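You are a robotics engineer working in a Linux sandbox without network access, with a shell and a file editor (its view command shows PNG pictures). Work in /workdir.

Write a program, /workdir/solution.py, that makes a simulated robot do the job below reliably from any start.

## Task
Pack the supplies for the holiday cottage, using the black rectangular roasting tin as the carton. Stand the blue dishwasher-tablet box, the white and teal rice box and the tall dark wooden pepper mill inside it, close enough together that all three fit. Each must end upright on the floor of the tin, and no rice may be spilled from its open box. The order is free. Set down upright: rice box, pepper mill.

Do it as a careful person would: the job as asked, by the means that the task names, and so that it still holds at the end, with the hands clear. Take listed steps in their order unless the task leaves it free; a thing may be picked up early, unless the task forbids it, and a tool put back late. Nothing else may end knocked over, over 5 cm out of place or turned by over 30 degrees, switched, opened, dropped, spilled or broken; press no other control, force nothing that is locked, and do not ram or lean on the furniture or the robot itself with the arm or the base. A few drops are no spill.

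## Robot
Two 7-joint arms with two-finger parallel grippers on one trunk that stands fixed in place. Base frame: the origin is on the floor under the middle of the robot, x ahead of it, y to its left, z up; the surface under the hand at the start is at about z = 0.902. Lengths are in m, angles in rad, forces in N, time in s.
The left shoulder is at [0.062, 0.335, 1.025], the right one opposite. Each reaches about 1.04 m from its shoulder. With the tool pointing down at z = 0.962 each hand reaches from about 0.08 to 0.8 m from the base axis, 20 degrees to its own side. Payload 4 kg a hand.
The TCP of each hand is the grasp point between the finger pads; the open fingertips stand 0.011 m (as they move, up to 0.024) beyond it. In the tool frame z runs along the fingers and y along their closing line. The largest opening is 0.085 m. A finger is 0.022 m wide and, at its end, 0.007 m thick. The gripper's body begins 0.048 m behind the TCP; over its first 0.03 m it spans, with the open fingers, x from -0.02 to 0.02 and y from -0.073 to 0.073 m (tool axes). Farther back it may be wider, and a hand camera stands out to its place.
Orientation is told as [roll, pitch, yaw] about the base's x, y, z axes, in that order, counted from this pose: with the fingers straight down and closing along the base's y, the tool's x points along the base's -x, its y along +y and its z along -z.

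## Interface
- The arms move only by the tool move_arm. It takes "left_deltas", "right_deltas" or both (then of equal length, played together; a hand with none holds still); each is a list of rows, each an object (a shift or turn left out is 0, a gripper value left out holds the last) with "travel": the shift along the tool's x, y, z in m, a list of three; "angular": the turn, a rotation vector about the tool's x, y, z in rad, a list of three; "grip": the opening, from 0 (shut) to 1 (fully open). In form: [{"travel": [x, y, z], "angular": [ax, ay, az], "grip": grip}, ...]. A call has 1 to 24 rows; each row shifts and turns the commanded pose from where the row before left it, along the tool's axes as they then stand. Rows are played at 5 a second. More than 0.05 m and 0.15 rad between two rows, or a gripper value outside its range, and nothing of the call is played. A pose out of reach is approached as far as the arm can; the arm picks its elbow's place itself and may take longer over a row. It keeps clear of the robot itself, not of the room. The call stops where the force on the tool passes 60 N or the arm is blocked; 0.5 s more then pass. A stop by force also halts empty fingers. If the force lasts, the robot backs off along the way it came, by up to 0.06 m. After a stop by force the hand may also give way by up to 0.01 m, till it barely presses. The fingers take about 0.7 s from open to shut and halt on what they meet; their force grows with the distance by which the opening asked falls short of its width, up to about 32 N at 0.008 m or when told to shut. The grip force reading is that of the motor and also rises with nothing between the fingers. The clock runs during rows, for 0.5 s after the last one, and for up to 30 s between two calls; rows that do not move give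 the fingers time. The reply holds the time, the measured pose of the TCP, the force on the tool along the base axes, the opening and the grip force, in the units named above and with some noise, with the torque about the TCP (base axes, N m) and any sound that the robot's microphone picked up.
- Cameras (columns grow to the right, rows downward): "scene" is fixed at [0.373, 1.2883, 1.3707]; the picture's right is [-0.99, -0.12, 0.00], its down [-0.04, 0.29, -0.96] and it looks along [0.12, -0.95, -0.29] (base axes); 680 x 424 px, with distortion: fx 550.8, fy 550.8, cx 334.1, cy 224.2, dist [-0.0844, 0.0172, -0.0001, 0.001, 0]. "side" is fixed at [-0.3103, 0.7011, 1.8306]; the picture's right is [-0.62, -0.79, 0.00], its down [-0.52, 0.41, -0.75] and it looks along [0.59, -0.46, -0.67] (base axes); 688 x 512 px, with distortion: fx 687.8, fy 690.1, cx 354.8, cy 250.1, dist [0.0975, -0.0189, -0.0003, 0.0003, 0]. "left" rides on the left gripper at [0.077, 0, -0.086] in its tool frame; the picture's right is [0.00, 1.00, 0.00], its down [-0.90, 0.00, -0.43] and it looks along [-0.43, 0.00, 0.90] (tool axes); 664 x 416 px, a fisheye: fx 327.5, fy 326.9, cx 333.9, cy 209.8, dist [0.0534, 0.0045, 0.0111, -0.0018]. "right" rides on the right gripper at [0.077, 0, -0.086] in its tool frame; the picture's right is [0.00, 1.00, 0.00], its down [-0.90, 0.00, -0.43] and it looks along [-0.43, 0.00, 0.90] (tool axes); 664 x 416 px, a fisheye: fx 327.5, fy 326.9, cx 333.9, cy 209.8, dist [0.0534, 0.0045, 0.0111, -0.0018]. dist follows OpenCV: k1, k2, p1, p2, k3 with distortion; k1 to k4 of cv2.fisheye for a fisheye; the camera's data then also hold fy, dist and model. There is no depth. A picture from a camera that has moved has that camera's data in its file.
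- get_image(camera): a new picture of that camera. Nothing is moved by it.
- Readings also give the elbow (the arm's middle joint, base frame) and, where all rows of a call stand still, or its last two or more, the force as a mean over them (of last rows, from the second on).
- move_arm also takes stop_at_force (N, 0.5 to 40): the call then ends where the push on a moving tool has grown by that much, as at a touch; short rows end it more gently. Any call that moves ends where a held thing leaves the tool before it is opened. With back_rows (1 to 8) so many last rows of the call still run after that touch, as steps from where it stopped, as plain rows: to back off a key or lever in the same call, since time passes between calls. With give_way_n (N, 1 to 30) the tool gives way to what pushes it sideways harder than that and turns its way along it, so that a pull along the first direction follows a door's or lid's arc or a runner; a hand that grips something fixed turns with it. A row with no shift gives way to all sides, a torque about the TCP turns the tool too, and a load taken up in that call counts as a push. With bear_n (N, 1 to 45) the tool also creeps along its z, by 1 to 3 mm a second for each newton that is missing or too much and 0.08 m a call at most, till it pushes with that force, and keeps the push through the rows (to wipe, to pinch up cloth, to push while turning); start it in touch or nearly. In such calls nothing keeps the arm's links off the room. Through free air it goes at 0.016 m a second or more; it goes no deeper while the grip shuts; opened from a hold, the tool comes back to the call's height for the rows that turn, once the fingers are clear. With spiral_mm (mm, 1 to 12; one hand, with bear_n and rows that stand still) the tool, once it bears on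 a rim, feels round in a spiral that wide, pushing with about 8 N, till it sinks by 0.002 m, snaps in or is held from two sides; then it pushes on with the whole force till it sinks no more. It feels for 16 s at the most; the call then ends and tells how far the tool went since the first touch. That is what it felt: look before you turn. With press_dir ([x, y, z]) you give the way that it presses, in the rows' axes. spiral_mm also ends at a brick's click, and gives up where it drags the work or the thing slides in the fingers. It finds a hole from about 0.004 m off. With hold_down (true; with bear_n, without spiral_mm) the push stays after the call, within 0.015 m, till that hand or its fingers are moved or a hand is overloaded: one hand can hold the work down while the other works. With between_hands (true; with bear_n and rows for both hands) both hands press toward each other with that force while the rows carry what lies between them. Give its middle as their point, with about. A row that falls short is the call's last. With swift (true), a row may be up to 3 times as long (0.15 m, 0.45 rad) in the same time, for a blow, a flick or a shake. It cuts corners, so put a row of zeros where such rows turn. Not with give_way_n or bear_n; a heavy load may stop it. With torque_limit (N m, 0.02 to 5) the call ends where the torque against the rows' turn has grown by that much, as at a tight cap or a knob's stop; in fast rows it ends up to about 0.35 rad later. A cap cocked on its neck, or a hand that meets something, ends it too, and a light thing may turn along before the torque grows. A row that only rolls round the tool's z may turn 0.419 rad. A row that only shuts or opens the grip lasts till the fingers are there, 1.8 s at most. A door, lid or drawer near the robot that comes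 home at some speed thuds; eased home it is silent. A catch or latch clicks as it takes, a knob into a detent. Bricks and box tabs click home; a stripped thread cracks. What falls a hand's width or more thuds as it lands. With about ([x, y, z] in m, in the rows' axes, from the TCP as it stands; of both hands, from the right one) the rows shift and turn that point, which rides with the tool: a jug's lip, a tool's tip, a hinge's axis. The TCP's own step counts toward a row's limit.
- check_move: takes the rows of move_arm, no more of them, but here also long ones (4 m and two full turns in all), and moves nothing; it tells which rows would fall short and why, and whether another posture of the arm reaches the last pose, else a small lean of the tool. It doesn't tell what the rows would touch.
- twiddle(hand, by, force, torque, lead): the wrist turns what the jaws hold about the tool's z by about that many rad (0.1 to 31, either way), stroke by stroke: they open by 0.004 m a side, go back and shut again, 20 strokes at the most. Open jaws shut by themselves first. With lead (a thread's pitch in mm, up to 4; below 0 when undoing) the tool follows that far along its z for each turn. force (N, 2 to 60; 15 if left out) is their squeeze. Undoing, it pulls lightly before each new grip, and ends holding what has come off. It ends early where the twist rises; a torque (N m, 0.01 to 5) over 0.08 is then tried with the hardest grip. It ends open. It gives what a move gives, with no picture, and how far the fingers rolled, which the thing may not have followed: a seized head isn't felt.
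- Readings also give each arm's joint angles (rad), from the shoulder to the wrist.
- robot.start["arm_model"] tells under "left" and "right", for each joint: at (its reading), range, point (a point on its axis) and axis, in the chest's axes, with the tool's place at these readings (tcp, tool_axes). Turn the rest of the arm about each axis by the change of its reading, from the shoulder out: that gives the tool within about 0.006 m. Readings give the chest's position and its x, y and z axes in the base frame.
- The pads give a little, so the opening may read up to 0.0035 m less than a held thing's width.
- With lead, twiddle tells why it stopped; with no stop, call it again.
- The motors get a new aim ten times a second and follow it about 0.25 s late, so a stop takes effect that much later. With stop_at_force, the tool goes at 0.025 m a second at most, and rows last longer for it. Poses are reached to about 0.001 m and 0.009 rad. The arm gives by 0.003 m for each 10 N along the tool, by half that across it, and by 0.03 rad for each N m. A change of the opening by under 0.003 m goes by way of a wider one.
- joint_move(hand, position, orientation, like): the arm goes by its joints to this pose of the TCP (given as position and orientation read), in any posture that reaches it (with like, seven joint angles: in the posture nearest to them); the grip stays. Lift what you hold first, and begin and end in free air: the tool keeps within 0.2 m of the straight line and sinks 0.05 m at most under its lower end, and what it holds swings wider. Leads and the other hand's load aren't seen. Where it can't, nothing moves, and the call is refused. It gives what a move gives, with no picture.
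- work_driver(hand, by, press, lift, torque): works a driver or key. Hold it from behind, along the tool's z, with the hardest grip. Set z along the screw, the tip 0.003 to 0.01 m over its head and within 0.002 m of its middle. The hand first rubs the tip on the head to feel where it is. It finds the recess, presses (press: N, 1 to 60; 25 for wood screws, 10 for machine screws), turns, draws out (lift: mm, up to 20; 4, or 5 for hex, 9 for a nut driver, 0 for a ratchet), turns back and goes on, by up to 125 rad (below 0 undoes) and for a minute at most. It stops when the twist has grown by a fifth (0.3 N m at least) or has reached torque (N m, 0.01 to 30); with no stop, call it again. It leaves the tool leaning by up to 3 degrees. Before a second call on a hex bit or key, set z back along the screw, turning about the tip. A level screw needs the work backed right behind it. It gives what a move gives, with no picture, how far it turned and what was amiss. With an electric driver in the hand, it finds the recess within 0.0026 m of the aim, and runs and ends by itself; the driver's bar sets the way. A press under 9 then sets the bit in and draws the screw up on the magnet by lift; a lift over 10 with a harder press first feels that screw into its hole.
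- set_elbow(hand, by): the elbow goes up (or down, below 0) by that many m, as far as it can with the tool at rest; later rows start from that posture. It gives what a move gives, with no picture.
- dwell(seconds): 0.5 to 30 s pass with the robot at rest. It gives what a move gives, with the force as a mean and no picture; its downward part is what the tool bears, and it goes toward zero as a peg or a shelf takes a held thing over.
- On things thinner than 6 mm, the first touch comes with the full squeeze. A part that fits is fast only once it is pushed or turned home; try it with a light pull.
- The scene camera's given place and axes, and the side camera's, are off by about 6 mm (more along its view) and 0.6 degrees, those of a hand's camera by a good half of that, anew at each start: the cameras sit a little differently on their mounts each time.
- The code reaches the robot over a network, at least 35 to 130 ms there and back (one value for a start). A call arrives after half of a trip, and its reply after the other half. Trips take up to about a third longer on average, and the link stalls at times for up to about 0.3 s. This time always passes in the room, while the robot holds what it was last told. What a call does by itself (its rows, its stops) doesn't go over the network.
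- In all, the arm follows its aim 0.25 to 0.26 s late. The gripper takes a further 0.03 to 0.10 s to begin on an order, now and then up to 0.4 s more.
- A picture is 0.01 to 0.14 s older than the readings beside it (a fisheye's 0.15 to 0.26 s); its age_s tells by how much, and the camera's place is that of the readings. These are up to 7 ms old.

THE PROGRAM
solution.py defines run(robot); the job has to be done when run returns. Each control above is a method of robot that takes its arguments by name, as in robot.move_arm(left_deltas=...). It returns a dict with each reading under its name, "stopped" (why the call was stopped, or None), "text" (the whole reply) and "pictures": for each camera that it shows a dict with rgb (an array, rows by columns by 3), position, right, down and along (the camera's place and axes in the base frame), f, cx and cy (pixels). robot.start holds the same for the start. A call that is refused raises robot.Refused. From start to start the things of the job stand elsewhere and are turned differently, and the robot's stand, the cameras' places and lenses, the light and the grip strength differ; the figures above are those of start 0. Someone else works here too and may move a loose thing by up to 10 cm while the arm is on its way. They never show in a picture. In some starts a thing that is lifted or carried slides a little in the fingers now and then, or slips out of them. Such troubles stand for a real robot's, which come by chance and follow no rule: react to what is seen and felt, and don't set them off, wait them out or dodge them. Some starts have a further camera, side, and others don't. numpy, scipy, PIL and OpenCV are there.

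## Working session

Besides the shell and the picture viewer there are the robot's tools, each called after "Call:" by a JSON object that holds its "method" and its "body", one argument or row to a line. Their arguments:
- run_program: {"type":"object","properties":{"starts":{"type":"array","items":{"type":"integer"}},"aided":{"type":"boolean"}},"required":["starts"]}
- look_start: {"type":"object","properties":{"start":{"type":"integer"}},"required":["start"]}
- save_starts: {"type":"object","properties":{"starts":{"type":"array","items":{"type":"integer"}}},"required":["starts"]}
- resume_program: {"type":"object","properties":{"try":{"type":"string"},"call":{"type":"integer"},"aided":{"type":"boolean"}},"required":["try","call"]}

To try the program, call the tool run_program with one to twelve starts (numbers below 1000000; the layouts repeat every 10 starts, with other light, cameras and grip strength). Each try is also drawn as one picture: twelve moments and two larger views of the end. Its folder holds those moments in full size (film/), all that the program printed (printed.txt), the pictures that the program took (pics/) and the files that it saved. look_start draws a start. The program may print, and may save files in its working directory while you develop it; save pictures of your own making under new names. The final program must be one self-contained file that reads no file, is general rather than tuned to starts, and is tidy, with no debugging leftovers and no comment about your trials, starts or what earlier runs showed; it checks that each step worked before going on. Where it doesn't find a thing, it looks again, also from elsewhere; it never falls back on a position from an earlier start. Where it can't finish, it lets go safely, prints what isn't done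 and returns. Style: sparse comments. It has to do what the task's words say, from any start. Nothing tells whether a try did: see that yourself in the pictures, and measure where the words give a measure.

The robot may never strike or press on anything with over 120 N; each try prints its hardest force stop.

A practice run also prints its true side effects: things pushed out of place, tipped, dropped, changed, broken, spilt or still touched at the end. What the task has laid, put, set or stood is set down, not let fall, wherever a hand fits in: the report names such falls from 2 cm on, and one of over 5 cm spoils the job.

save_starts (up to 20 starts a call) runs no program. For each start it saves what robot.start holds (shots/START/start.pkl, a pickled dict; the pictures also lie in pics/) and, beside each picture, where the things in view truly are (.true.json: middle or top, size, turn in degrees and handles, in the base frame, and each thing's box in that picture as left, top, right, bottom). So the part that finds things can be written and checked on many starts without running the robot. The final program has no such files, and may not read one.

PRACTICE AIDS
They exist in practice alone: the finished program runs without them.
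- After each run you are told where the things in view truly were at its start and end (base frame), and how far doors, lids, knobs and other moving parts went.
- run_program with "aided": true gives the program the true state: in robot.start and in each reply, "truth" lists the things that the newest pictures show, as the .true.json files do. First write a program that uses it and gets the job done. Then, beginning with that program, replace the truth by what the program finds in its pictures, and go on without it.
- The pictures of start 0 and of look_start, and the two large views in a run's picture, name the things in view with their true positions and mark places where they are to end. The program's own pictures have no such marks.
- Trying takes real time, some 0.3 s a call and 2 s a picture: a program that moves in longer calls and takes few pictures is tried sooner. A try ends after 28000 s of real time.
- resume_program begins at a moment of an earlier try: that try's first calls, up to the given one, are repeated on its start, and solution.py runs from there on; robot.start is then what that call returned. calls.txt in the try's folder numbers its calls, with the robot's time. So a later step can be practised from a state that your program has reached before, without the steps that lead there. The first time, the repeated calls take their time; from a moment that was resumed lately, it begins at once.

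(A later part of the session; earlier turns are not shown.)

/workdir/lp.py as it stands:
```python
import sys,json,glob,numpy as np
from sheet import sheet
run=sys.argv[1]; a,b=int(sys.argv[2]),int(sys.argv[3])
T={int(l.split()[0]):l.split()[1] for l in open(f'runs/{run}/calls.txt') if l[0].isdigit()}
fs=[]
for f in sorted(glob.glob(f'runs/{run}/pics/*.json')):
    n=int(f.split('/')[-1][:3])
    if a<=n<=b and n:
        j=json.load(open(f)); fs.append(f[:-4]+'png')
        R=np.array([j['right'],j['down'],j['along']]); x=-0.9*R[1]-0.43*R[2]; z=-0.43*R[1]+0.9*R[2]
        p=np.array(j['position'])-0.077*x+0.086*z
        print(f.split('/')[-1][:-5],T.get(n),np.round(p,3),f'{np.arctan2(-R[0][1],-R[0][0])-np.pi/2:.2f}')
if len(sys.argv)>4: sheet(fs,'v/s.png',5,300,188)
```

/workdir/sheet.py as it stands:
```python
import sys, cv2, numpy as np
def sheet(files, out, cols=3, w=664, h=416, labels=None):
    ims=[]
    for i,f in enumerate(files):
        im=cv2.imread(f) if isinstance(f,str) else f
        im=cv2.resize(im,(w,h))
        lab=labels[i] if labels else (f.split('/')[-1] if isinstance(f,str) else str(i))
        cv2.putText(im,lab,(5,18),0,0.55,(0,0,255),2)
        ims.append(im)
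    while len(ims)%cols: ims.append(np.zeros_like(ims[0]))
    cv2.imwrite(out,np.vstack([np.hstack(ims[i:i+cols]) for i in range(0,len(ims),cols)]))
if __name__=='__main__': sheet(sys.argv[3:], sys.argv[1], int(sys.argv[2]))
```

```bash
cd /workdir && cat solution.py
```

```text
"""Stands the tablet box, the rice box and the pepper mill in the roasting tin.

The right arm brings each box to the front ledge of the sink; the left arm does the packing.
A spot is [x, y, z, yaw, pitch, roll]. A thing's spot is the middle of its top. A hand's spot is its TCP,
with x toward its camera and z back along the fingers. A grasp is a hand's spot in the frame of a thing.
"""
import contextlib
import copy
import functools
import itertools

import cv2
import numpy as np
from scipy.optimize import least_squares
from scipy.spatial.transform import Rotation as Rot

JAWS, WRIST = 0.085, 0.31
TRAVEL_Z = 1.27
CAMERA, CAMERA_TILT = np.array([0.077, 0, 0.086]), 0.445
TOOL_AXES, HOME_AXES = np.diag([1.0, -1, -1]), np.diag([-1.0, 1, -1])
STANDING = (0.02, 0.02, 0.003, 0.2, 1e-4, 1e-4)
UNSEEN, POOR_FIT, FAIR_FIT, GOOD_FIT, SURE_FIT = -1, 0.45, 0.7, 0.8, 0.9


class Stuck(Exception):
    pass


# Geometry

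def unit(angle):
    return np.array([np.cos(angle), np.sin(angle)])


def wrap(angle, around=0.0, period=2 * np.pi):
    return (angle - around + period / 2) % period - period / 2 + around


def spot_of(x=0.0, y=0.0, z=0.0, yaw=0.0, pitch=0.0, roll=0.0):
    return np.array([x, y, z, yaw, pitch, roll], float)


def turn_of(spot):
    return Rot.from_euler('ZYX', spot[3:]).as_matrix()


def placed(spot, points):
    return spot[:3] + points @ turn_of(spot).T


def compose(frame, spot):
    return np.r_[placed(frame, spot[:3]), Rot.from_matrix(turn_of(frame) @ turn_of(spot)).as_euler('ZYX')]


def inverse(spot):
    return np.r_[-spot[:3] @ turn_of(spot), Rot.from_matrix(turn_of(spot).T).as_euler('ZYX')]


def relative(frame, spot):
    return compose(inverse(frame), spot)


def raised(spot, by):
    return spot + spot_of(z=by)


def at_height(spot, z):
    return raised(spot, z - spot[2])


def levelled(spot):
    return spot_of(*spot[:4])


def facing(spot, yaw):
    """The spot or its half turn, whichever is nearer to the yaw."""
    return spot_of(*spot[:3], wrap(spot[3], yaw, np.pi))


def apart(a, b):
    return np.linalg.norm(a[:2] - b[:2])


def unlike(a, b):
    """The distance between two spots, with a radian of turn counted as 0.1 m."""
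    return np.linalg.norm(relative(a, b) * np.repeat([1, 0.1], 3))


def rounded(length, width, corner):
    """Points on the four sides of a rounded rectangle, and their outward normals."""
    points, out = np.zeros((2, 4, 15, 3))
    for k in range(4):
        far, straight = np.roll([length / 2 - corner, width / 2 - corner], k)
        along = np.linspace(-1, 1, 15) * (straight + 0.6 * corner)
        flat = np.clip(along, -straight, straight)
        out[k, :, :2] = unit(k * np.pi / 2 + (along - flat) / corner).T
        points[k, :, :2] = far * unit(k * np.pi / 2) + np.outer(flat, unit((k + 1) * np.pi / 2))
    return points + corner * out, out


def finger_parts(opening):
    """Corners, in the hand's frame, of convex pieces that cover the fingers."""
    y = opening / 2
    tip = 0.0306 - np.sqrt(0.0572 ** 2 - (y - 0.005) ** 2)
    pad = [(y, tip), (y + 0.008, tip), (y + 0.016, tip + 0.032), (y + 0.016, tip + 0.046), (y, tip + 0.046)]
    link = [(y + 0.001, tip + 0.04), (y + 0.032, tip + 0.044), (y + 0.036, tip + 0.058), (y + 0.036, 0.09),
            (0.005, 0.09), (0.005, 0.075)]
    return [np.array([(x, side * b, c) for x in (-half, half) for b, c in shape])
            for side in (-1, 1) for shape, half in ((pad, 0.0115), (link, 0.02))]


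PALM = np.array(list(itertools.product((0, 0.034), (-0.04, 0, 0.04), (0.063, 0.075))))


# Pictures

class View:
    """A hand-camera picture. All views of a hand share one mount: the camera's error in place and turn."""

    def __init__(self, picture, mount, hand, cast):
        self.mount, self.hand = mount, hand
        self.given = np.array(picture['position']), np.array([picture[k] for k in ('right', 'down', 'along')])
        self.focal, self.centre = np.array([picture['f'], picture['fy']]), np.array([picture['cx'], picture['cy']])
        self.lens = [*picture['dist'][::-1], 1]
        self.colour = cv2.GaussianBlur(np.float32(picture['rgb'] / cast), (0, 0), 0.7)
        self.colour /= max(np.percentile(self.colour, 92, axis=(0, 1)).mean(), 1)
        self.free = np.pad(np.ones(np.subtract(self.colour.shape[:2], 8), np.float32), 4)

    def without(self, solids):
        """The same view, less whatever these convex solids hide."""
        view, hidden = copy.copy(self), np.zeros(self.free.shape, np.uint8)
        for corners in solids:
            cv2.fillConvexPoly(hidden, cv2.convexHull(self.project(corners).astype(np.int32)), 1)
        view.free = self.free * (1 - cv2.dilate(hidden, np.ones((9, 9), np.uint8)))
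        return view

    def frame(self, mount=None):
        mount = self.mount if mount is None else mount
        place, rows = self.given
        return place + mount[:3] @ rows, Rot.from_rotvec(mount[3:]).as_matrix() @ rows

    def project(self, points):
        place, rows = self.frame()
        q = (points - place) @ rows.T
        radius = np.maximum(np.hypot(q[..., 0], q[..., 1]), 1e-9)
        angle = np.minimum(np.arctan2(radius, q[..., 2]), 1.4)
        return self.centre + self.focal * q[..., :2] * (angle * np.polyval(self.lens, angle ** 2) / radius)[..., None]

    def rays(self, pixels):
        q = (pixels - self.centre) / self.focal
        angle = bent = np.linalg.norm(q, axis=-1, keepdims=True) + 1e-9
        for _ in range(12):
            angle = bent / np.polyval(self.lens, angle ** 2)
        return np.concatenate([q / bent * np.sin(angle), np.cos(angle)], -1)

    def colours(self, pixels):
        """Colours at these pixels, the channel first."""
        return np.moveaxis(sample(self.colour, pixels), -1, 0).copy()


def colour_cast(rgb):
    """The colour of the whitest things in the picture."""
    least = rgb.min(-1)
    colour = np.median(rgb[least >= np.percentile(least, 90)], 0) + 1
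    return colour / colour.mean()


def sample(image, pixels):
    flat = pixels.reshape(-1, 2).astype(np.float32)
    padded = np.pad(flat, ((0, -len(flat) % 256), (0, 0))).reshape(-1, 256, 2)
    values = cv2.remap(image, padded, None, cv2.INTER_LINEAR, borderValue=0)
    return values.reshape(-1, *image.shape[2:])[:len(flat)].reshape(pixels.shape[:-1] + image.shape[2:])


def share(views, points, test):
    """The mean of a colour test over the views and over the points' last axis, as far as they are in view."""
    pixels = [view.project(points) for view in views]
    seen = np.array([sample(view.free, at) for view, at in zip(views, pixels)])
    passed = seen * [test(view.colours(at)) for view, at in zip(views, pixels)]
    return passed.sum((0, -1)) / (seen.sum((0, -1)) + 0.1)


def ramp(value, zero, one):
    return np.clip((value - zero) / (one - zero), 0, 1)


def dull(colour):
    warmth = colour[0] - colour[2]
    return ramp(warmth, 0.26, 0.17) * ramp(warmth, -0.2, -0.12) * ramp(colour.mean(0), 0.95, 0.75)


def dark(colour):
    return ramp(colour.max(0), 0.65, 0.45)


def wooden(colour):
    return ramp((colour[0] - colour[2]) / (colour[0] + colour[2] + 0.01), 0.09, 0.17)


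def white(colour):
    return (1 - wooden(colour)) * ramp(colour.min(0), 0.4, 0.6)


def contrast(change, tint):
    """The strength of a change of colour; one toward the given tint counts most."""
    other = np.maximum(0.35 * abs(change).max(0), 0.6 * abs(change[0] - change[2]))
    return np.maximum(np.tensordot(np.float32(tint), change, 1), other)


def level_grid(spot, reach, cell):
    ticks = np.arange(-reach, reach, cell)
    x, y = np.meshgrid(spot[0] + ticks, spot[1] + ticks, indexing='ij')
    return np.dstack([x, y, np.full_like(x, spot[2])])


def peaks(score):
    score = score.astype(np.float32)
    tops = np.argwhere((score == cv2.dilate(score, np.ones((7, 7), np.uint8))) & (score > 0))
    return [tuple(i) for i in tops[np.argsort(-score[tuple(tops.T)])[:12]]]


def calibrate(views):
    """Sets the views' mount so that the rays to matching features meet. False if too few match."""
    sift, features, pairs = cv2.SIFT_create(contrastThreshold=0.012), [], []
    for view in views:
        grey = np.uint8(np.clip(230 * view.colour.mean(-1) ** 0.7, 0, 255))
        points, codes = sift.detectAndCompute(grey, view.free.astype(np.uint8))
        if len(points) > 10:
            features.append((view, view.rays(np.array([p.pt for p in points])), codes))
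    for (a, rays_a, codes_a), (b, rays_b, codes_b) in itertools.combinations(features, 2):
        found = [(m.queryIdx, m.trainIdx) for m, n in cv2.BFMatcher().knnMatch(codes_a, codes_b, k=2)
                 if m.distance < 0.75 * n.distance]
        if found and np.linalg.norm(a.given[0] - b.given[0]) > 0.03:
            i, j = np.array(found).T
            pairs.append((a, b, rays_a[i], rays_b[j]))
    if not pairs:
        return False

    def misses(mount):
        out = []
        for a, b, u, v in pairs:
            (place_a, rows_a), (place_b, rows_b) = a.frame(mount), b.frame(mount)
            u, v, base = u @ rows_a, v @ rows_b, place_b - place_a
            nu, nv = np.cross(u, base), np.cross(v, base)
            out.append((nu * v).sum(1) / np.sqrt((nu ** 2 + nv ** 2).sum(1)) * a.focal[0])
        return np.concatenate(out)

    mount, spread = np.zeros(6), np.repeat([0.003, 0.006], 3)
    for limit in (8, 3, 1.5, 1):
        near = abs(misses(mount)) < limit
        mount = least_squares(lambda m: np.r_[misses(m)[near] * 3 / limit, 0.7 * m / spread], mount,
                              loss='soft_l1', x_scale=spread).x
    if near.sum() < 100:
        return False
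    views[0].mount[:] = mount
    return True


# Things

class Solid:
    def __init__(self, name, length, width, height, corner):
        self.name, self.length, self.width, self.height, self.corner = name, length, width, height, corner
        self.footprint = rounded(length, width, corner)[0].reshape(-1, 3)
        self.hull = np.vstack([self.footprint, self.footprint - [0, 0, height]])

    def distance(self, spot, points):
        """Level distances from the footprint; below 0 inside it."""
        local = abs((points - spot[:3]) @ turn_of(spot))[..., :2]
        beyond = local - [self.length / 2 - self.corner, self.width / 2 - self.corner]
        return np.linalg.norm(np.maximum(beyond, 0), axis=-1) + np.minimum(beyond.max(-1), 0) - self.corner


class Vessel(Solid):
    """An open box or tin, known by the size of its dull opening."""
    loose = (0.01, 0.003, 0.01, 0.02, 0.05, 0.01)

    def __init__(self, name, size, opening, tint):
        super().__init__(name, *size)
        self.tint = tint
        self.rim, self.out = rounded(*opening)
        self.inner = self.rim - 0.005 * self.out

    def outline(self, spot, view):
        """Points of each side, points 1 mm along from them, and points 1 mm to the bright side."""
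        return placed(spot, self.rim + 0.001 * np.stack([0 * self.out, np.cross([0, 0, 1], self.out), self.out]))

    def likeness(self, views, spot):
        return share(views, placed(spot, self.inner.reshape(-1, 3)), dull)

    def guesses(self, views, near, reach, cell=0.0025):
        grid, angles = level_grid(near, reach + self.length / 2, cell), np.radians(np.arange(0, 360, 5))
        edge, inside, total = np.full((72, *grid.shape[:2]), 0.05, np.float32), 0.15, 0.2
        for view in views:
            pixels = view.project(grid)
            flat = np.array([cv2.GaussianBlur(channel, (0, 0), 0.8) for channel in view.colours(pixels)])
            seen = cv2.erode(sample(view.free, pixels), np.ones((5, 5), np.uint8))
            dx, dy = np.gradient(np.log(flat + 0.04), axis=(1, 2))
            for layer, (c, s) in zip(edge, np.float32(unit(angles).T)):
                rise = contrast(c * dx + s * dy, self.tint) - contrast(abs(c * dy - s * dx), self.tint)
                layer += seen * ramp(rise, 0, 0.2)
            inside, total = inside + seen * dull(flat), total + seen
        edge, inside = edge / total, inside / total

        def mean(image, yaw, points):
            steps = np.round(placed(spot_of(yaw=yaw), points)[:, :2] / cell).astype(int)
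            return sum(np.roll(image, -step, (0, 1)) for step in steps) / len(steps)

        scores = np.ones((36, *grid.shape[:2]), np.float32)
        for i, k in itertools.product(range(36), range(4)):
            scores[i] *= 0.15 + mean(edge[(i + 18 * k) % 72], angles[i], self.rim[k, 1::2])
            scores[i] *= 0.1 + mean(inside, angles[i], self.inner[k, 1::4])
        within = np.linalg.norm(grid - near[:3], axis=-1) < reach
        return [spot_of(*grid[i, j], wrap(angles[scores[:, i, j].argmax()], near[3], np.pi))
                for i, j in peaks(scores.max(0) * within)]


class Mill(Solid):
    """Known by the bright knob on its tall dark body."""
    loose, tint = (0.01, 0.003, 0.01, 1e-4, 0.04, 1e-4), (1, 0, 0)
    crown = np.array([[*(0.013 * unit(a)), -0.012] for a in np.arange(8) * np.pi / 4])
    body = np.vstack([crown, [[0, 0, z] for z in np.linspace(-0.06, -0.16, 6)]])

    def outline(self, spot, view):
        ray = spot[:3] - view.frame()[0]
        ray /= np.linalg.norm(ray)
        across = np.cross(ray + 0.2 * turn_of(view.hand)[:, 0], [0, 0, 1])
        across /= np.linalg.norm(across)

        def arc(depth, radius, half_height, facing, bright):
            up = facing * np.cross(across, ray) * np.hypot(ray[2], half_height / radius * np.hypot(*ray[:2]))
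            c, s = unit(np.linspace(-1.4, 1.4, 15))[..., None]
            out, along = c * up + s * across, c * across - s * up
            return placed(spot, [0, 0, -depth]) + radius * out + 0.001 * np.stack([0 * out, along, bright * out])

        knob = [arc(0, 0.0052, 0.0024, facing, -1) for facing in (1, -1)]
        return np.stack([*knob, arc(0.017, 0.022, 0.0135, 1, 1)], 1)

    def likeness(self, views, spot):
        knob = share(views, placed(spot, self.crown * [0.2, 0.2, 0]), lambda colour: ramp(colour.min(0), 0.25, 0.45))
        return min(share(views, placed(spot, self.body), dark), knob + 0.3)

    def guesses(self, views, near, reach):
        grid, score, total = level_grid(near, reach, 0.0025), -2.3, 0.5
        for view in views:
            pixels = view.project(grid)
            knob = cv2.blur(np.clip(view.colours(pixels).min(0) - 0.3, 0, 0.4), (3, 3))
            body = np.mean([dark(view.colours(view.project(grid + point))) for point in self.body], 0)
            seen = sample(view.free, pixels)
            score, total = score + seen * np.log(0.01 + knob * body ** 2), total + seen
        return [spot_of(*grid[i], near[3]) for i in peaks(np.exp(score / total))]


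TABLETS = Vessel('tablet box', (0.15, 0.07, 0.177, 0.002), (0.1397, 0.0552, 0.008), (0, 0, 1))
RICE = Vessel('rice box', (0.115, 0.047, 0.172, 0.002), (0.1042, 0.0344, 0.007), (0, 0, 1))
MILL = Mill('pepper mill', 0.054, 0.054, 0.2185, 0.027)
TIN = Vessel('roasting tin', (0.294, 0.2, 0.067, 0.036), (0.2945, 0.1985, 0.036), (2, 0, -2))
< truncated lines 358-627 >
...(t, views[-2:], 0.11 + 0.03 * len(views))]
            if not missing:
                return
        raise Stuck(f'lost sight of the {missing[0].name}')

    def in_tin(self, thing):
        return thing is not self.held and TIN.distance(self.spots[TIN], self.spots[thing][:3]) < 0

    def contents(self):
        return [thing for thing in SLOTS if self.in_tin(thing)]

    def slot(self, thing):
        """The thing's place in the tin, shifted a little to keep clear of the walls and of the other things."""
        tin = self.spots[TIN]
        planned = {t: compose(tin, spot_of(u, v, t.height - TIN_DEPTH, yaw)) for t, (u, v, yaw) in SLOTS.items()}
        others = [(t, self.spots[t] if self.in_tin(t) else planned[t]) for t in SLOTS if t is not thing]

        def merit(spot):
            wall = -TIN_FLOOR.distance(tin, placed(spot, thing.footprint)).max()
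            return min(0.008, wall, *[gap(thing, spot, *other) for other in others]) - 0.2 * apart(spot, planned[thing])

        shifts = np.array(list(itertools.product(*[np.linspace(-0.006, 0.006, 13)] * 2, [0]))) @ turn_of(tin).T
        return max((planned[thing] + spot_of(*shift) for shift in shifts), key=merit)

    def packed(self, thing):
        """Whether its top is where it would be, standing upright on the floor of the tin at its slot."""
        spot, slot = self.spots[thing], self.slot(thing)
        straight = thing is MILL or abs(wrap(spot[3] - slot[3], 0, np.pi)) < 0.08
        return straight and apart(spot, slot) < 0.009 and spot[2] < slot[2] + 0.011

    def goal(self, thing, start):
        """The slot, faced so that the hand turns little from the start, and forward rather than back."""
        return facing(self.slot(thing), 0.6 * self.left.unwound(start)[3])

    def on_ledge(self, box, y, yaw):
        return compose(self.ledge, spot_of(0, y - self.ledge[1], box.height, yaw))

    def partner(self, box):
        return TABLETS if box is RICE else RICE

    def route(self, box):
        """The cost and the spots of a level way to the ledge, and along it, that keeps clear of the other box.

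        It also stays off the dish rack, by going no farther to the right than the boxes stood.
        """
        start, other, options = self.spots[box], self.partner(box), []
        yaw = wrap(np.pi / 2, wrap(start[3] - self.ledge[3]), np.pi)
        end = self.on_ledge(box, self.ledge[1], yaw)
        self.verge = min(self.verge, *[placed(self.spots[t], t.footprint)[:, 1].min() for t in (box, other)])
        for aside, bearing, onward in itertools.product((0.03, 0.08, 0.13), np.radians(range(90, 196, 15)),
                                                        (0, 0.05, 0.12, 0.24)):
            clear = at_height(start + spot_of(*(aside * unit(bearing))), end[2])
            front = self.on_ledge(box, min(clear[1] + onward, end[1]), yaw)
            clear[3] = wrap(start[3], front[3])
            path = [np.r_[start[:3], clear[3:]], clear, front, end]
            spots = np.vstack([np.linspace(a, b, 9)[1:] for a, b in zip(path, path[1:])])
            swept = np.array([placed(spot, box.footprint) for spot in spots])
            room = min(other.distance(self.spots[other], points).min() + max(0, 0.025 - 0.3 * apart(spot, start))
                       for spot, points in zip(spots, swept))
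            cost = 40 * max(0, 0.03 - room) + 10 * max(0, self.verge - 0.005 - swept[..., 1].min())
            options.append((cost + aside + front[1] - start[1], path[1:]))
        return min(options, key=lambda option: option[0])

    def box_grasp(self, arm, box):
        """The cost, the box's spot as the hand faces it, the grasp and the opening of the best grasp from above."""
        other, options = self.partner(box), []
        for flip, lean, depth, along, slack in itertools.product(
                (0, np.pi), (0.2, 0.35, 0.08), (0.032, 0.025, 0.018, 0.012), (0, -0.018, 0.018, -0.035, 0.035),
                (0.015, 0.009)):
            spot, grasp = self.spots[box] + spot_of(yaw=flip), spot_of(along, 0, -depth, 0, -lean)
            cost = 20 * (0.032 - depth) + 8 * abs(along) + 15 * (0.015 - slack) + 0.5 * abs(lean - 0.2)
            cost += 0.1 * (1 - np.cos(spot[3] - arm.bearing(spot)))
            # The far end has to stay in the camera's view, to tell how the box sits in the fingers.
            cost += 9 * (box.length / 2 - along > 0.08)
            cost += sum(np.linalg.norm(relative(compose(spot, grasp), hand) * [50, 50, 50, 1, 0, 0]) < 0.5
                        for hand in self.blocked)
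            options.append([cost, spot, grasp, box.width + slack])
        goal, best = functools.cache(lambda yaw: self.goal(box, spot_of(*self.spots[box][:3], yaw))), None
        for option in sorted(options, key=lambda option: option[0]):
            if best and option[0] > best[0]:
                break
            spots = [option[1], goal(option[1][3])] if arm is self.left else [option[1]]
            hands = [compose(spot, option[2]) for spot in spots]
            room = min(finger_room(hand, opening, other, self.spots[other])
                       for hand in hands for opening in (option[3], box.width))
            option[0] += 150 * max(0, 0.004 - room) + max(0, 0.5 - min(map(arm.margin, hands)))
            best = option if not best or option[0] < best[0] else best
        return best

    def mill_grasp(self):
        """The mill is taken by its head, from the front, with the hand leaning enough to lift it high."""
        misses = sum(apart(hand, self.spots[MILL]) < 0.02 for hand in self.blocked)
        heading = self.slot(MILL)[3] if self.in_tin(MILL) else self.ledge[3] + (0, 0.4, -0.4)[misses % 3]
        spot = spot_of(*self.spots[MILL][:3], heading)
        grasps = [spot_of(z=-0.045, pitch=-lean) for lean in np.arange(0.75, 1.2, 0.05)]
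        return spot, max(grasps, key=lambda g: min(self.left.margin(raised(compose(spot, g), 0.15)), 0.8)), 0.062

    def pick(self, thing, spot, grasp, opening):
        """False if the thing has moved, the way down is blocked or the fingers do not close on it."""
        arm, (width, bite) = self.arm, GRIPS[thing]
        self.spots[thing] = spot
        hover = grasp + (spot_of(-0.03, 0, 0.08) if thing is MILL else spot_of(z=0.035 - grasp[2]))
        arm.travel(compose(spot, hover))
        clear = arm.go(arm.reachable(compose(spot, hover)), step=0.005, opening=opening, touch=5)
        if clear and not self.update(thing, arm.look()[:1]):
            return False
        spot = self.spots[thing]
        hand = arm.reachable(compose(spot, grasp))
        if clear and thing is not MILL:
            arm.go(arm.reachable(raised(hand, 0.024 - grasp[2])), step=0.01)
        if not (clear and arm.go(hand, step=0.004, touch=3)):
            if thing is MILL or arm.spot[2] > spot[2] - 0.015:
                self.blocked.append(compose(spot, grasp))
                return False
            arm.go(raised(arm.spot, 0.004))
        arm.grip(width - bite)
        holding = arm.holding() and abs(arm.opening - width) < 0.005
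        self.grasp = self.first_grasp = relative(spot, arm.spot) * [1, 0, 1, 0, 1, 0]
        score, seen = fit(arm.look()[1:], thing, compose(arm.spot, inverse(self.grasp)), thing.loose)
        self.first_seen = relative(seen, arm.spot)
        if not holding or score < POOR_FIT or apart(seen, spot) > 0.01:
            arm.grip(opening)
            return False
        self.held = thing
        return True

    def inspect(self):
        """Sees how the held thing sits in the fingers. Gives the view; None if the thing is gone."""
        arm, thing = self.arm, self.held
        self.spots[thing] = compose(arm.spot, inverse(self.grasp))
        if not arm.holding():
            print(f'The {thing.name} has slipped out of the fingers.')
            self.spots[thing] = at_height(levelled(self.spots[thing]), self.ledge[2] - 0.004 + thing.height)
            self.held = None
            arm.grip(GRIPS[thing][0] + 0.015)
            return None
        view, close = arm.look()
        guesses = [raised(self.spots[thing], -drop) for drop in np.arange(0, 0.04, 0.008)]
        score, seen = best_fit([close], thing, guesses, thing.loose)
        if score > POOR_FIT:
            change = self.first_grasp + relative(seen, arm.spot) - self.first_seen - self.grasp
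            self.grasp = self.grasp + change * [1, 0, 1, 0, score > SURE_FIT and abs(change[4]) > 0.025, 0]
            self.spots[thing] = compose(arm.spot, inverse(self.grasp))
        return view

    def carry(self, *path):
        """Takes the held thing through the spots. Gives the view from there; None if it has not got there."""
        if not self.held:
            return None
        arrived = self.arm.go(*[self.arm.reachable(compose(spot, self.grasp)) for spot in path], step=0.02, turn=0.11)
        view = self.inspect()
        return view if arrived else None

    def carry_low(self, *path, slack=0.012):
        """Carries just above a surface. None too if the thing has slid so far that it must be taken afresh."""
        thing, view = self.held, self.carry(*[raised(spot, 0.02) for spot in path])
        slide = self.grasp - self.first_grasp
        if np.linalg.norm(slide[:3]) < slack and abs(slide[4]) < 0.08:
            return view
        print(f'The {thing.name} has slid in the fingers and is taken afresh.')
        return None

    def lower(self, spot):
        """Lowers the held thing onto the spot until it touches. Tells how far above the spot that was."""
        arm, hand = self.arm, compose(spot, self.grasp)
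        if arm.spot[2] < hand[2] + 0.025 or arm.go(arm.reachable(raised(hand, 0.018)), step=0.005, touch=3):
            arm.go(arm.reachable(raised(hand, -0.025)), step=0.0025, touch=3)
        return arm.spot[2] - hand[2]

    def release(self):
        arm, thing = self.arm, self.held
        self.spots[thing], self.held = levelled(compose(arm.spot, inverse(self.grasp))), None
        arm.grip(GRIPS[thing][0] + 0.011)
        arm.go(arm.reachable(raised(arm.spot, 0.075)), step=0.012)

    def let_go(self):
        """Sets whatever is held down where it is."""
        if self.held:
            spot = levelled(self.spots[self.held])
            self.lower(at_height(spot, min(spot[2], self.ledge[2] + self.held.height)))
            self.release()

    def to_ledge(self, box):
        if self.pick(box, *self.box_grasp(self.right, box)[1:]):
            clear, front, end = self.route(box)[1]
            view = self.carry_low(at_height(self.spots[box], end[2]))
            if view and not self.has_moved(self.partner(box), view) and self.carry_low(clear, front):
                self.carry_low(end)

    def to_tin(self, thing):
        inside = self.in_tin(thing)
        if not self.pick(thing, *(self.mill_grasp() if thing is MILL else self.box_grasp(self.left, thing)[1:])):
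            return
        start = self.spots[thing]
        goal = self.goal(thing, start)
        if not self.carry_low(start, slack=0.006):
            return
        if inside:
            self.carry_low(goal)
        elif thing is MILL:
            self.enter(thing, start, goal)
        else:
            start = facing(self.on_ledge(thing, min(self.spots[TIN][1] - 0.23, 0.15), np.pi / 2), start[3])
            if self.carry_low(start, slack=0.006):
                self.enter(thing, start, goal)

    def enter(self, thing, start, goal):
        """Takes the thing over the rim from its own side and down to its goal, or else back to the start."""
        above = at_height(goal, self.spots[TIN][2] + 0.025 + thing.height)
        gate = above + spot_of(*turn_of(self.spots[TIN]) @ GATES[thing])
        way, landmark = [at_height(start, above[2])], TIN
        if thing is MILL:
            # It comes up and straight out from among the things at the back of the counter.
            way = [raised(start, 0.15) - spot_of(out) for out in (0, np.clip(start[0] - gate[0] - 0.03, 0, 0.13))]
            landmark = TABLETS
        if not self.carry(way[0]):
            return
        for leg in ([*way[1:], gate], [above]):
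            view = self.carry(*leg)
            if not view or self.has_moved(landmark, view):
                break
        else:
            # An early touch is the floor too, if the thing has slid down by as much.
            if self.lower(goal) < 0.008 or self.inspect() and self.spots[thing][2] < goal[2] + 0.012:
                return self.release()
            self.carry(above)
        self.carry(gate, *way[::-1])

    def pack(self, thing):
        for _ in range(20):
            far = thing is not MILL and self.spots[thing][1] < self.ledge[1] - 0.1
            self.use(self.right if far else self.left)
            if far:
                self.locate(thing, *[t for t in [self.partner(thing)] if self.spots[t][1] < 0.1])
            else:
                self.locate(*self.contents(), TIN)
                if self.packed(thing):
                    return
                if not self.in_tin(thing):
                    self.locate(thing)
            if far == (thing is not MILL and self.spots[thing][1] < self.ledge[1] - 0.1):
                (self.to_ledge if far else self.to_tin)(thing)
                self.let_go()
                if not self.in_tin(thing):
                    self.locate(thing)
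        raise Stuck(f'could not get the {thing.name} into its place')

    def run(self):
        self.left.unfold()
        self.right.unfold()
        self.survey(self.left, [TIN, MILL], spot_of(0.62, 0.42, 0.902), [
            [(0.45, 0.36, 0, 0.44), (0.5, 0.5, -1, 0.44), (0.5, 0.32, 0.8, 0.5), (0.6, 0.44, 0, 0.9),
             (0.56, 0.33, 0.3, 0.8)],
            [(0.36, 0.5, 0.3, 0.5), (0.6, 0.58, -0.4, 0.8), (0.52, 0.2, 0.5, 0.7)]])
        self.survey(self.right, [RICE, TABLETS], spot_of(0.58, -0.25, self.spots[TIN][2] - TIN.height), [
            [(0.45, -0.22, 0, 0.44), (0.57, -0.33, 0, 0.44), (0.56, -0.2, -1, 0.5), (0.45, -0.33, 0.9, 0.5),
             (0.38, -0.3, 0, 0.9), (0.36, -0.08, 0.3, 0.5)],
            [(0.5, -0.1, -0.5, 0.7), (0.42, -0.4, 0.3, 0.6), (0.6, -0.26, 0.2, 0.7)]])
        # The rice goes in first unless the tablet box is much easier to get at.
        first = min((RICE, TABLETS), key=lambda box: self.box_grasp(self.right, box)[0] + self.route(box)[0]
                    + 0.3 * (box is TABLETS))
        order = [first, self.partner(first), MILL]
        for thing in order:
            self.pack(thing)
        for thing in order:
            if not self.packed(thing):
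                self.pack(thing)


def run(robot):
    job = Job(robot)
    try:
        job.run()
    except (Stuck, robot.Refused) as trouble:
        print(f'Stopped: {trouble}.')
        job.let_go()
    job.arm.travel(job.arm.rest)
    found = len(job.spots) > len(SLOTS)
    undone = [thing.name for thing in SLOTS if not (found and job.packed(thing))]
    print(f"Not packed: {', '.join(undone)}." if undone else 'All three stand in the tin.')
```

```bash
cd /workdir && python lp.py 024_start7743 130 280 | cut -c1-200; for r in runs/024_*; do echo "== $r"; cat $r/printed.txt; done
```

```text
135_right 303.8 [ 0.366 -0.048  1.271] 0.76
138_left 312.3 [0.393 0.384 1.271] 0.15
143_left 322.0 [0.368 0.01  1.271] -0.82
148_left 333.7 [ 0.396 -0.021  1.125] -1.57
152_left 341.5 [ 0.394 -0.019  1.061] -1.57
154_left 343.1 [ 0.394 -0.02   1.079] -1.57
156_left 345.3 [0.395 0.151 1.078] -1.57
159_left 354.9 [0.396 0.152 1.143] -1.57
161_left 355.9 [0.509 0.209 1.144] 0.01
163_left 359.1 [0.508 0.359 1.142] -0.00
171_left 380.5 [0.418 0.375 1.271] 0.12
173_left 385.2 [0.418 0.375 1.271] 0.12
175_left 391.7 [0.751 0.42  1.269] 0.12
180_left 399.9 [0.793 0.431 1.157] 0.00
184_left 404.3 [0.823 0.43  1.077] 0.00
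186_left 409.2 [0.823 0.43  1.096] 0.00
188_left 414.0 [0.822 0.43  1.228] 0.00
192_left 421.2 [0.616 0.453 1.171] -1.41
194_left None [0.54  0.431 1.171] -1.45
202_left None [0.438 0.385 1.272] 0.14
204_left None [0.374 0.377 1.271] 0.13
208_left None [0.535 0.469 1.161] -1.45
213_left None [0.537 0.439 1.081] -1.45
215_left None [0.538 0.44  1.1  ] -1.45
217_left None [0.541 0.43  1.102] -1.45
223_left None [0.439 0.386 1.271] 0.13
226_left None [0.375 0.376 1.271] 0.14
== runs/024_start7710
The rice box has slid in the fingers and is taken afresh.
The pepper mill has slid in the fingers and is taken afresh.
All three stand in the tin.
== runs/024_start7721
The rice box has slid in the fingers and is taken afresh.
All three stand in the tin.
== runs/024_start7732
All three stand in the tin.
== runs/024_start7743
All three stand in the tin.
== runs/024_start7754
All three stand in the tin.
== runs/024_start7765
The rice box has slid in the fingers and is taken afresh.
The tablet box has slid in the fingers and is taken afresh.
The pepper mill has slid in the fingers and is taken afresh.
All three stand in the tin.
== runs/024_start7776
The rice box has slid in the fingers and is taken afresh.
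All three stand in the tin.
== runs/024_start7787
All three stand in the tin.
== runs/024_start7798
The rice box has slid in the fingers and is taken afresh.
The rice box has slipped out of the fingers.
All three stand in the tin.
== runs/024_start7809
All three stand in the tin.
```

View /workdir/runs/024_start7798/film.png

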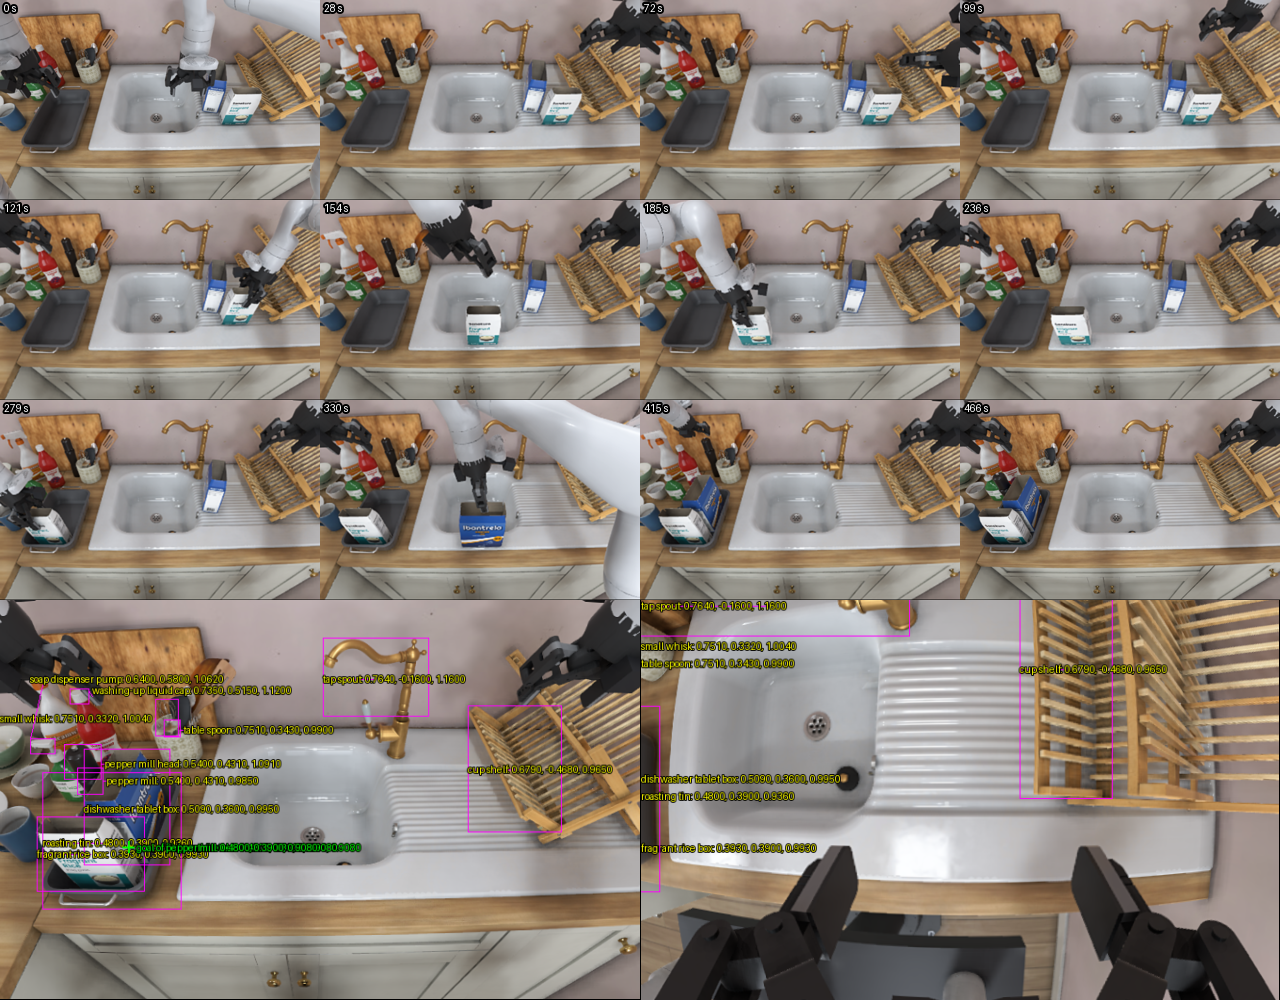

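View /workdir/runs/024_start7743/film.png

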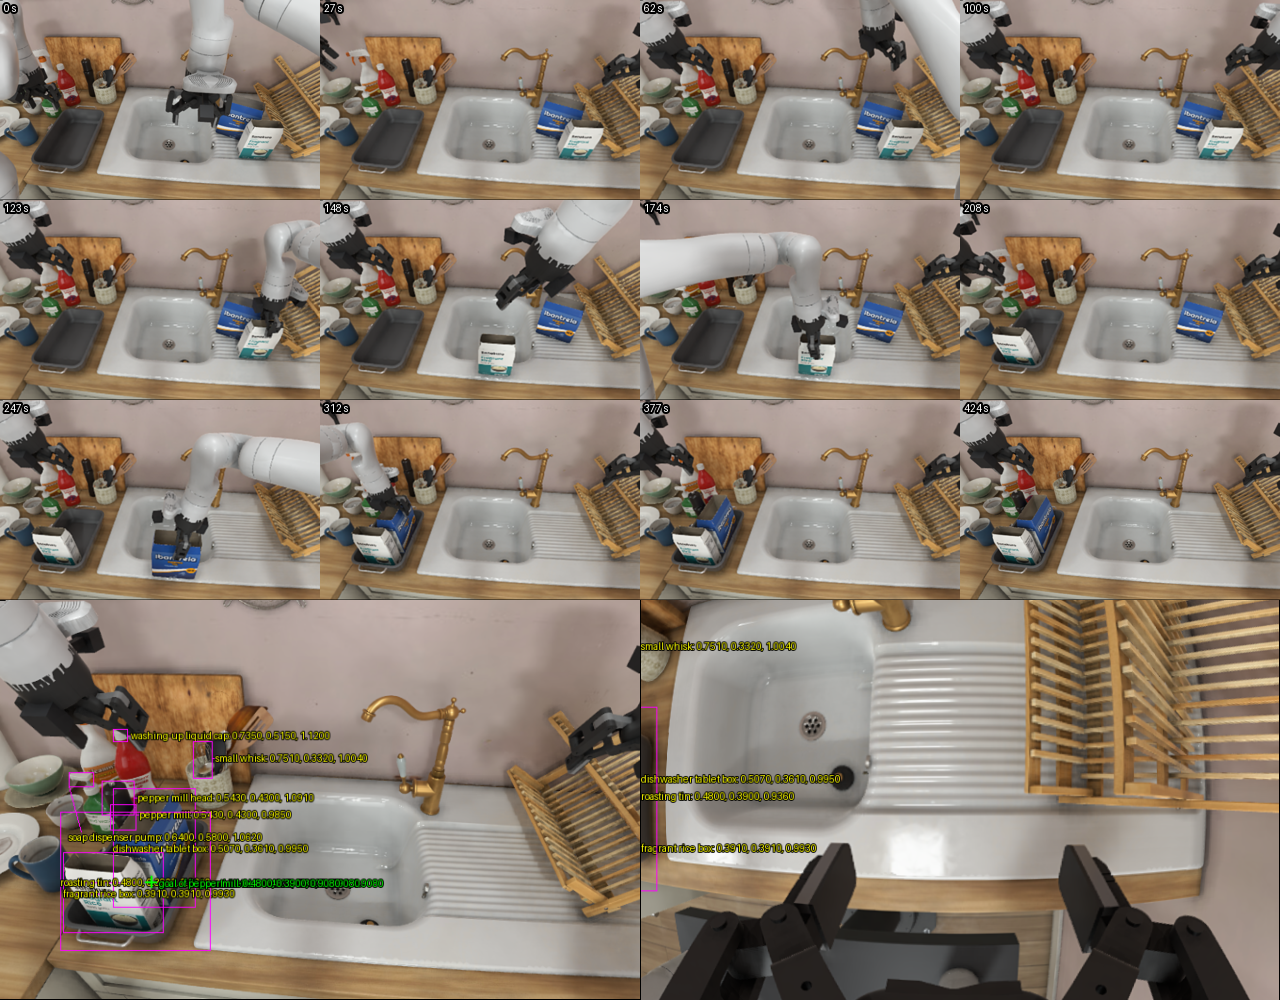

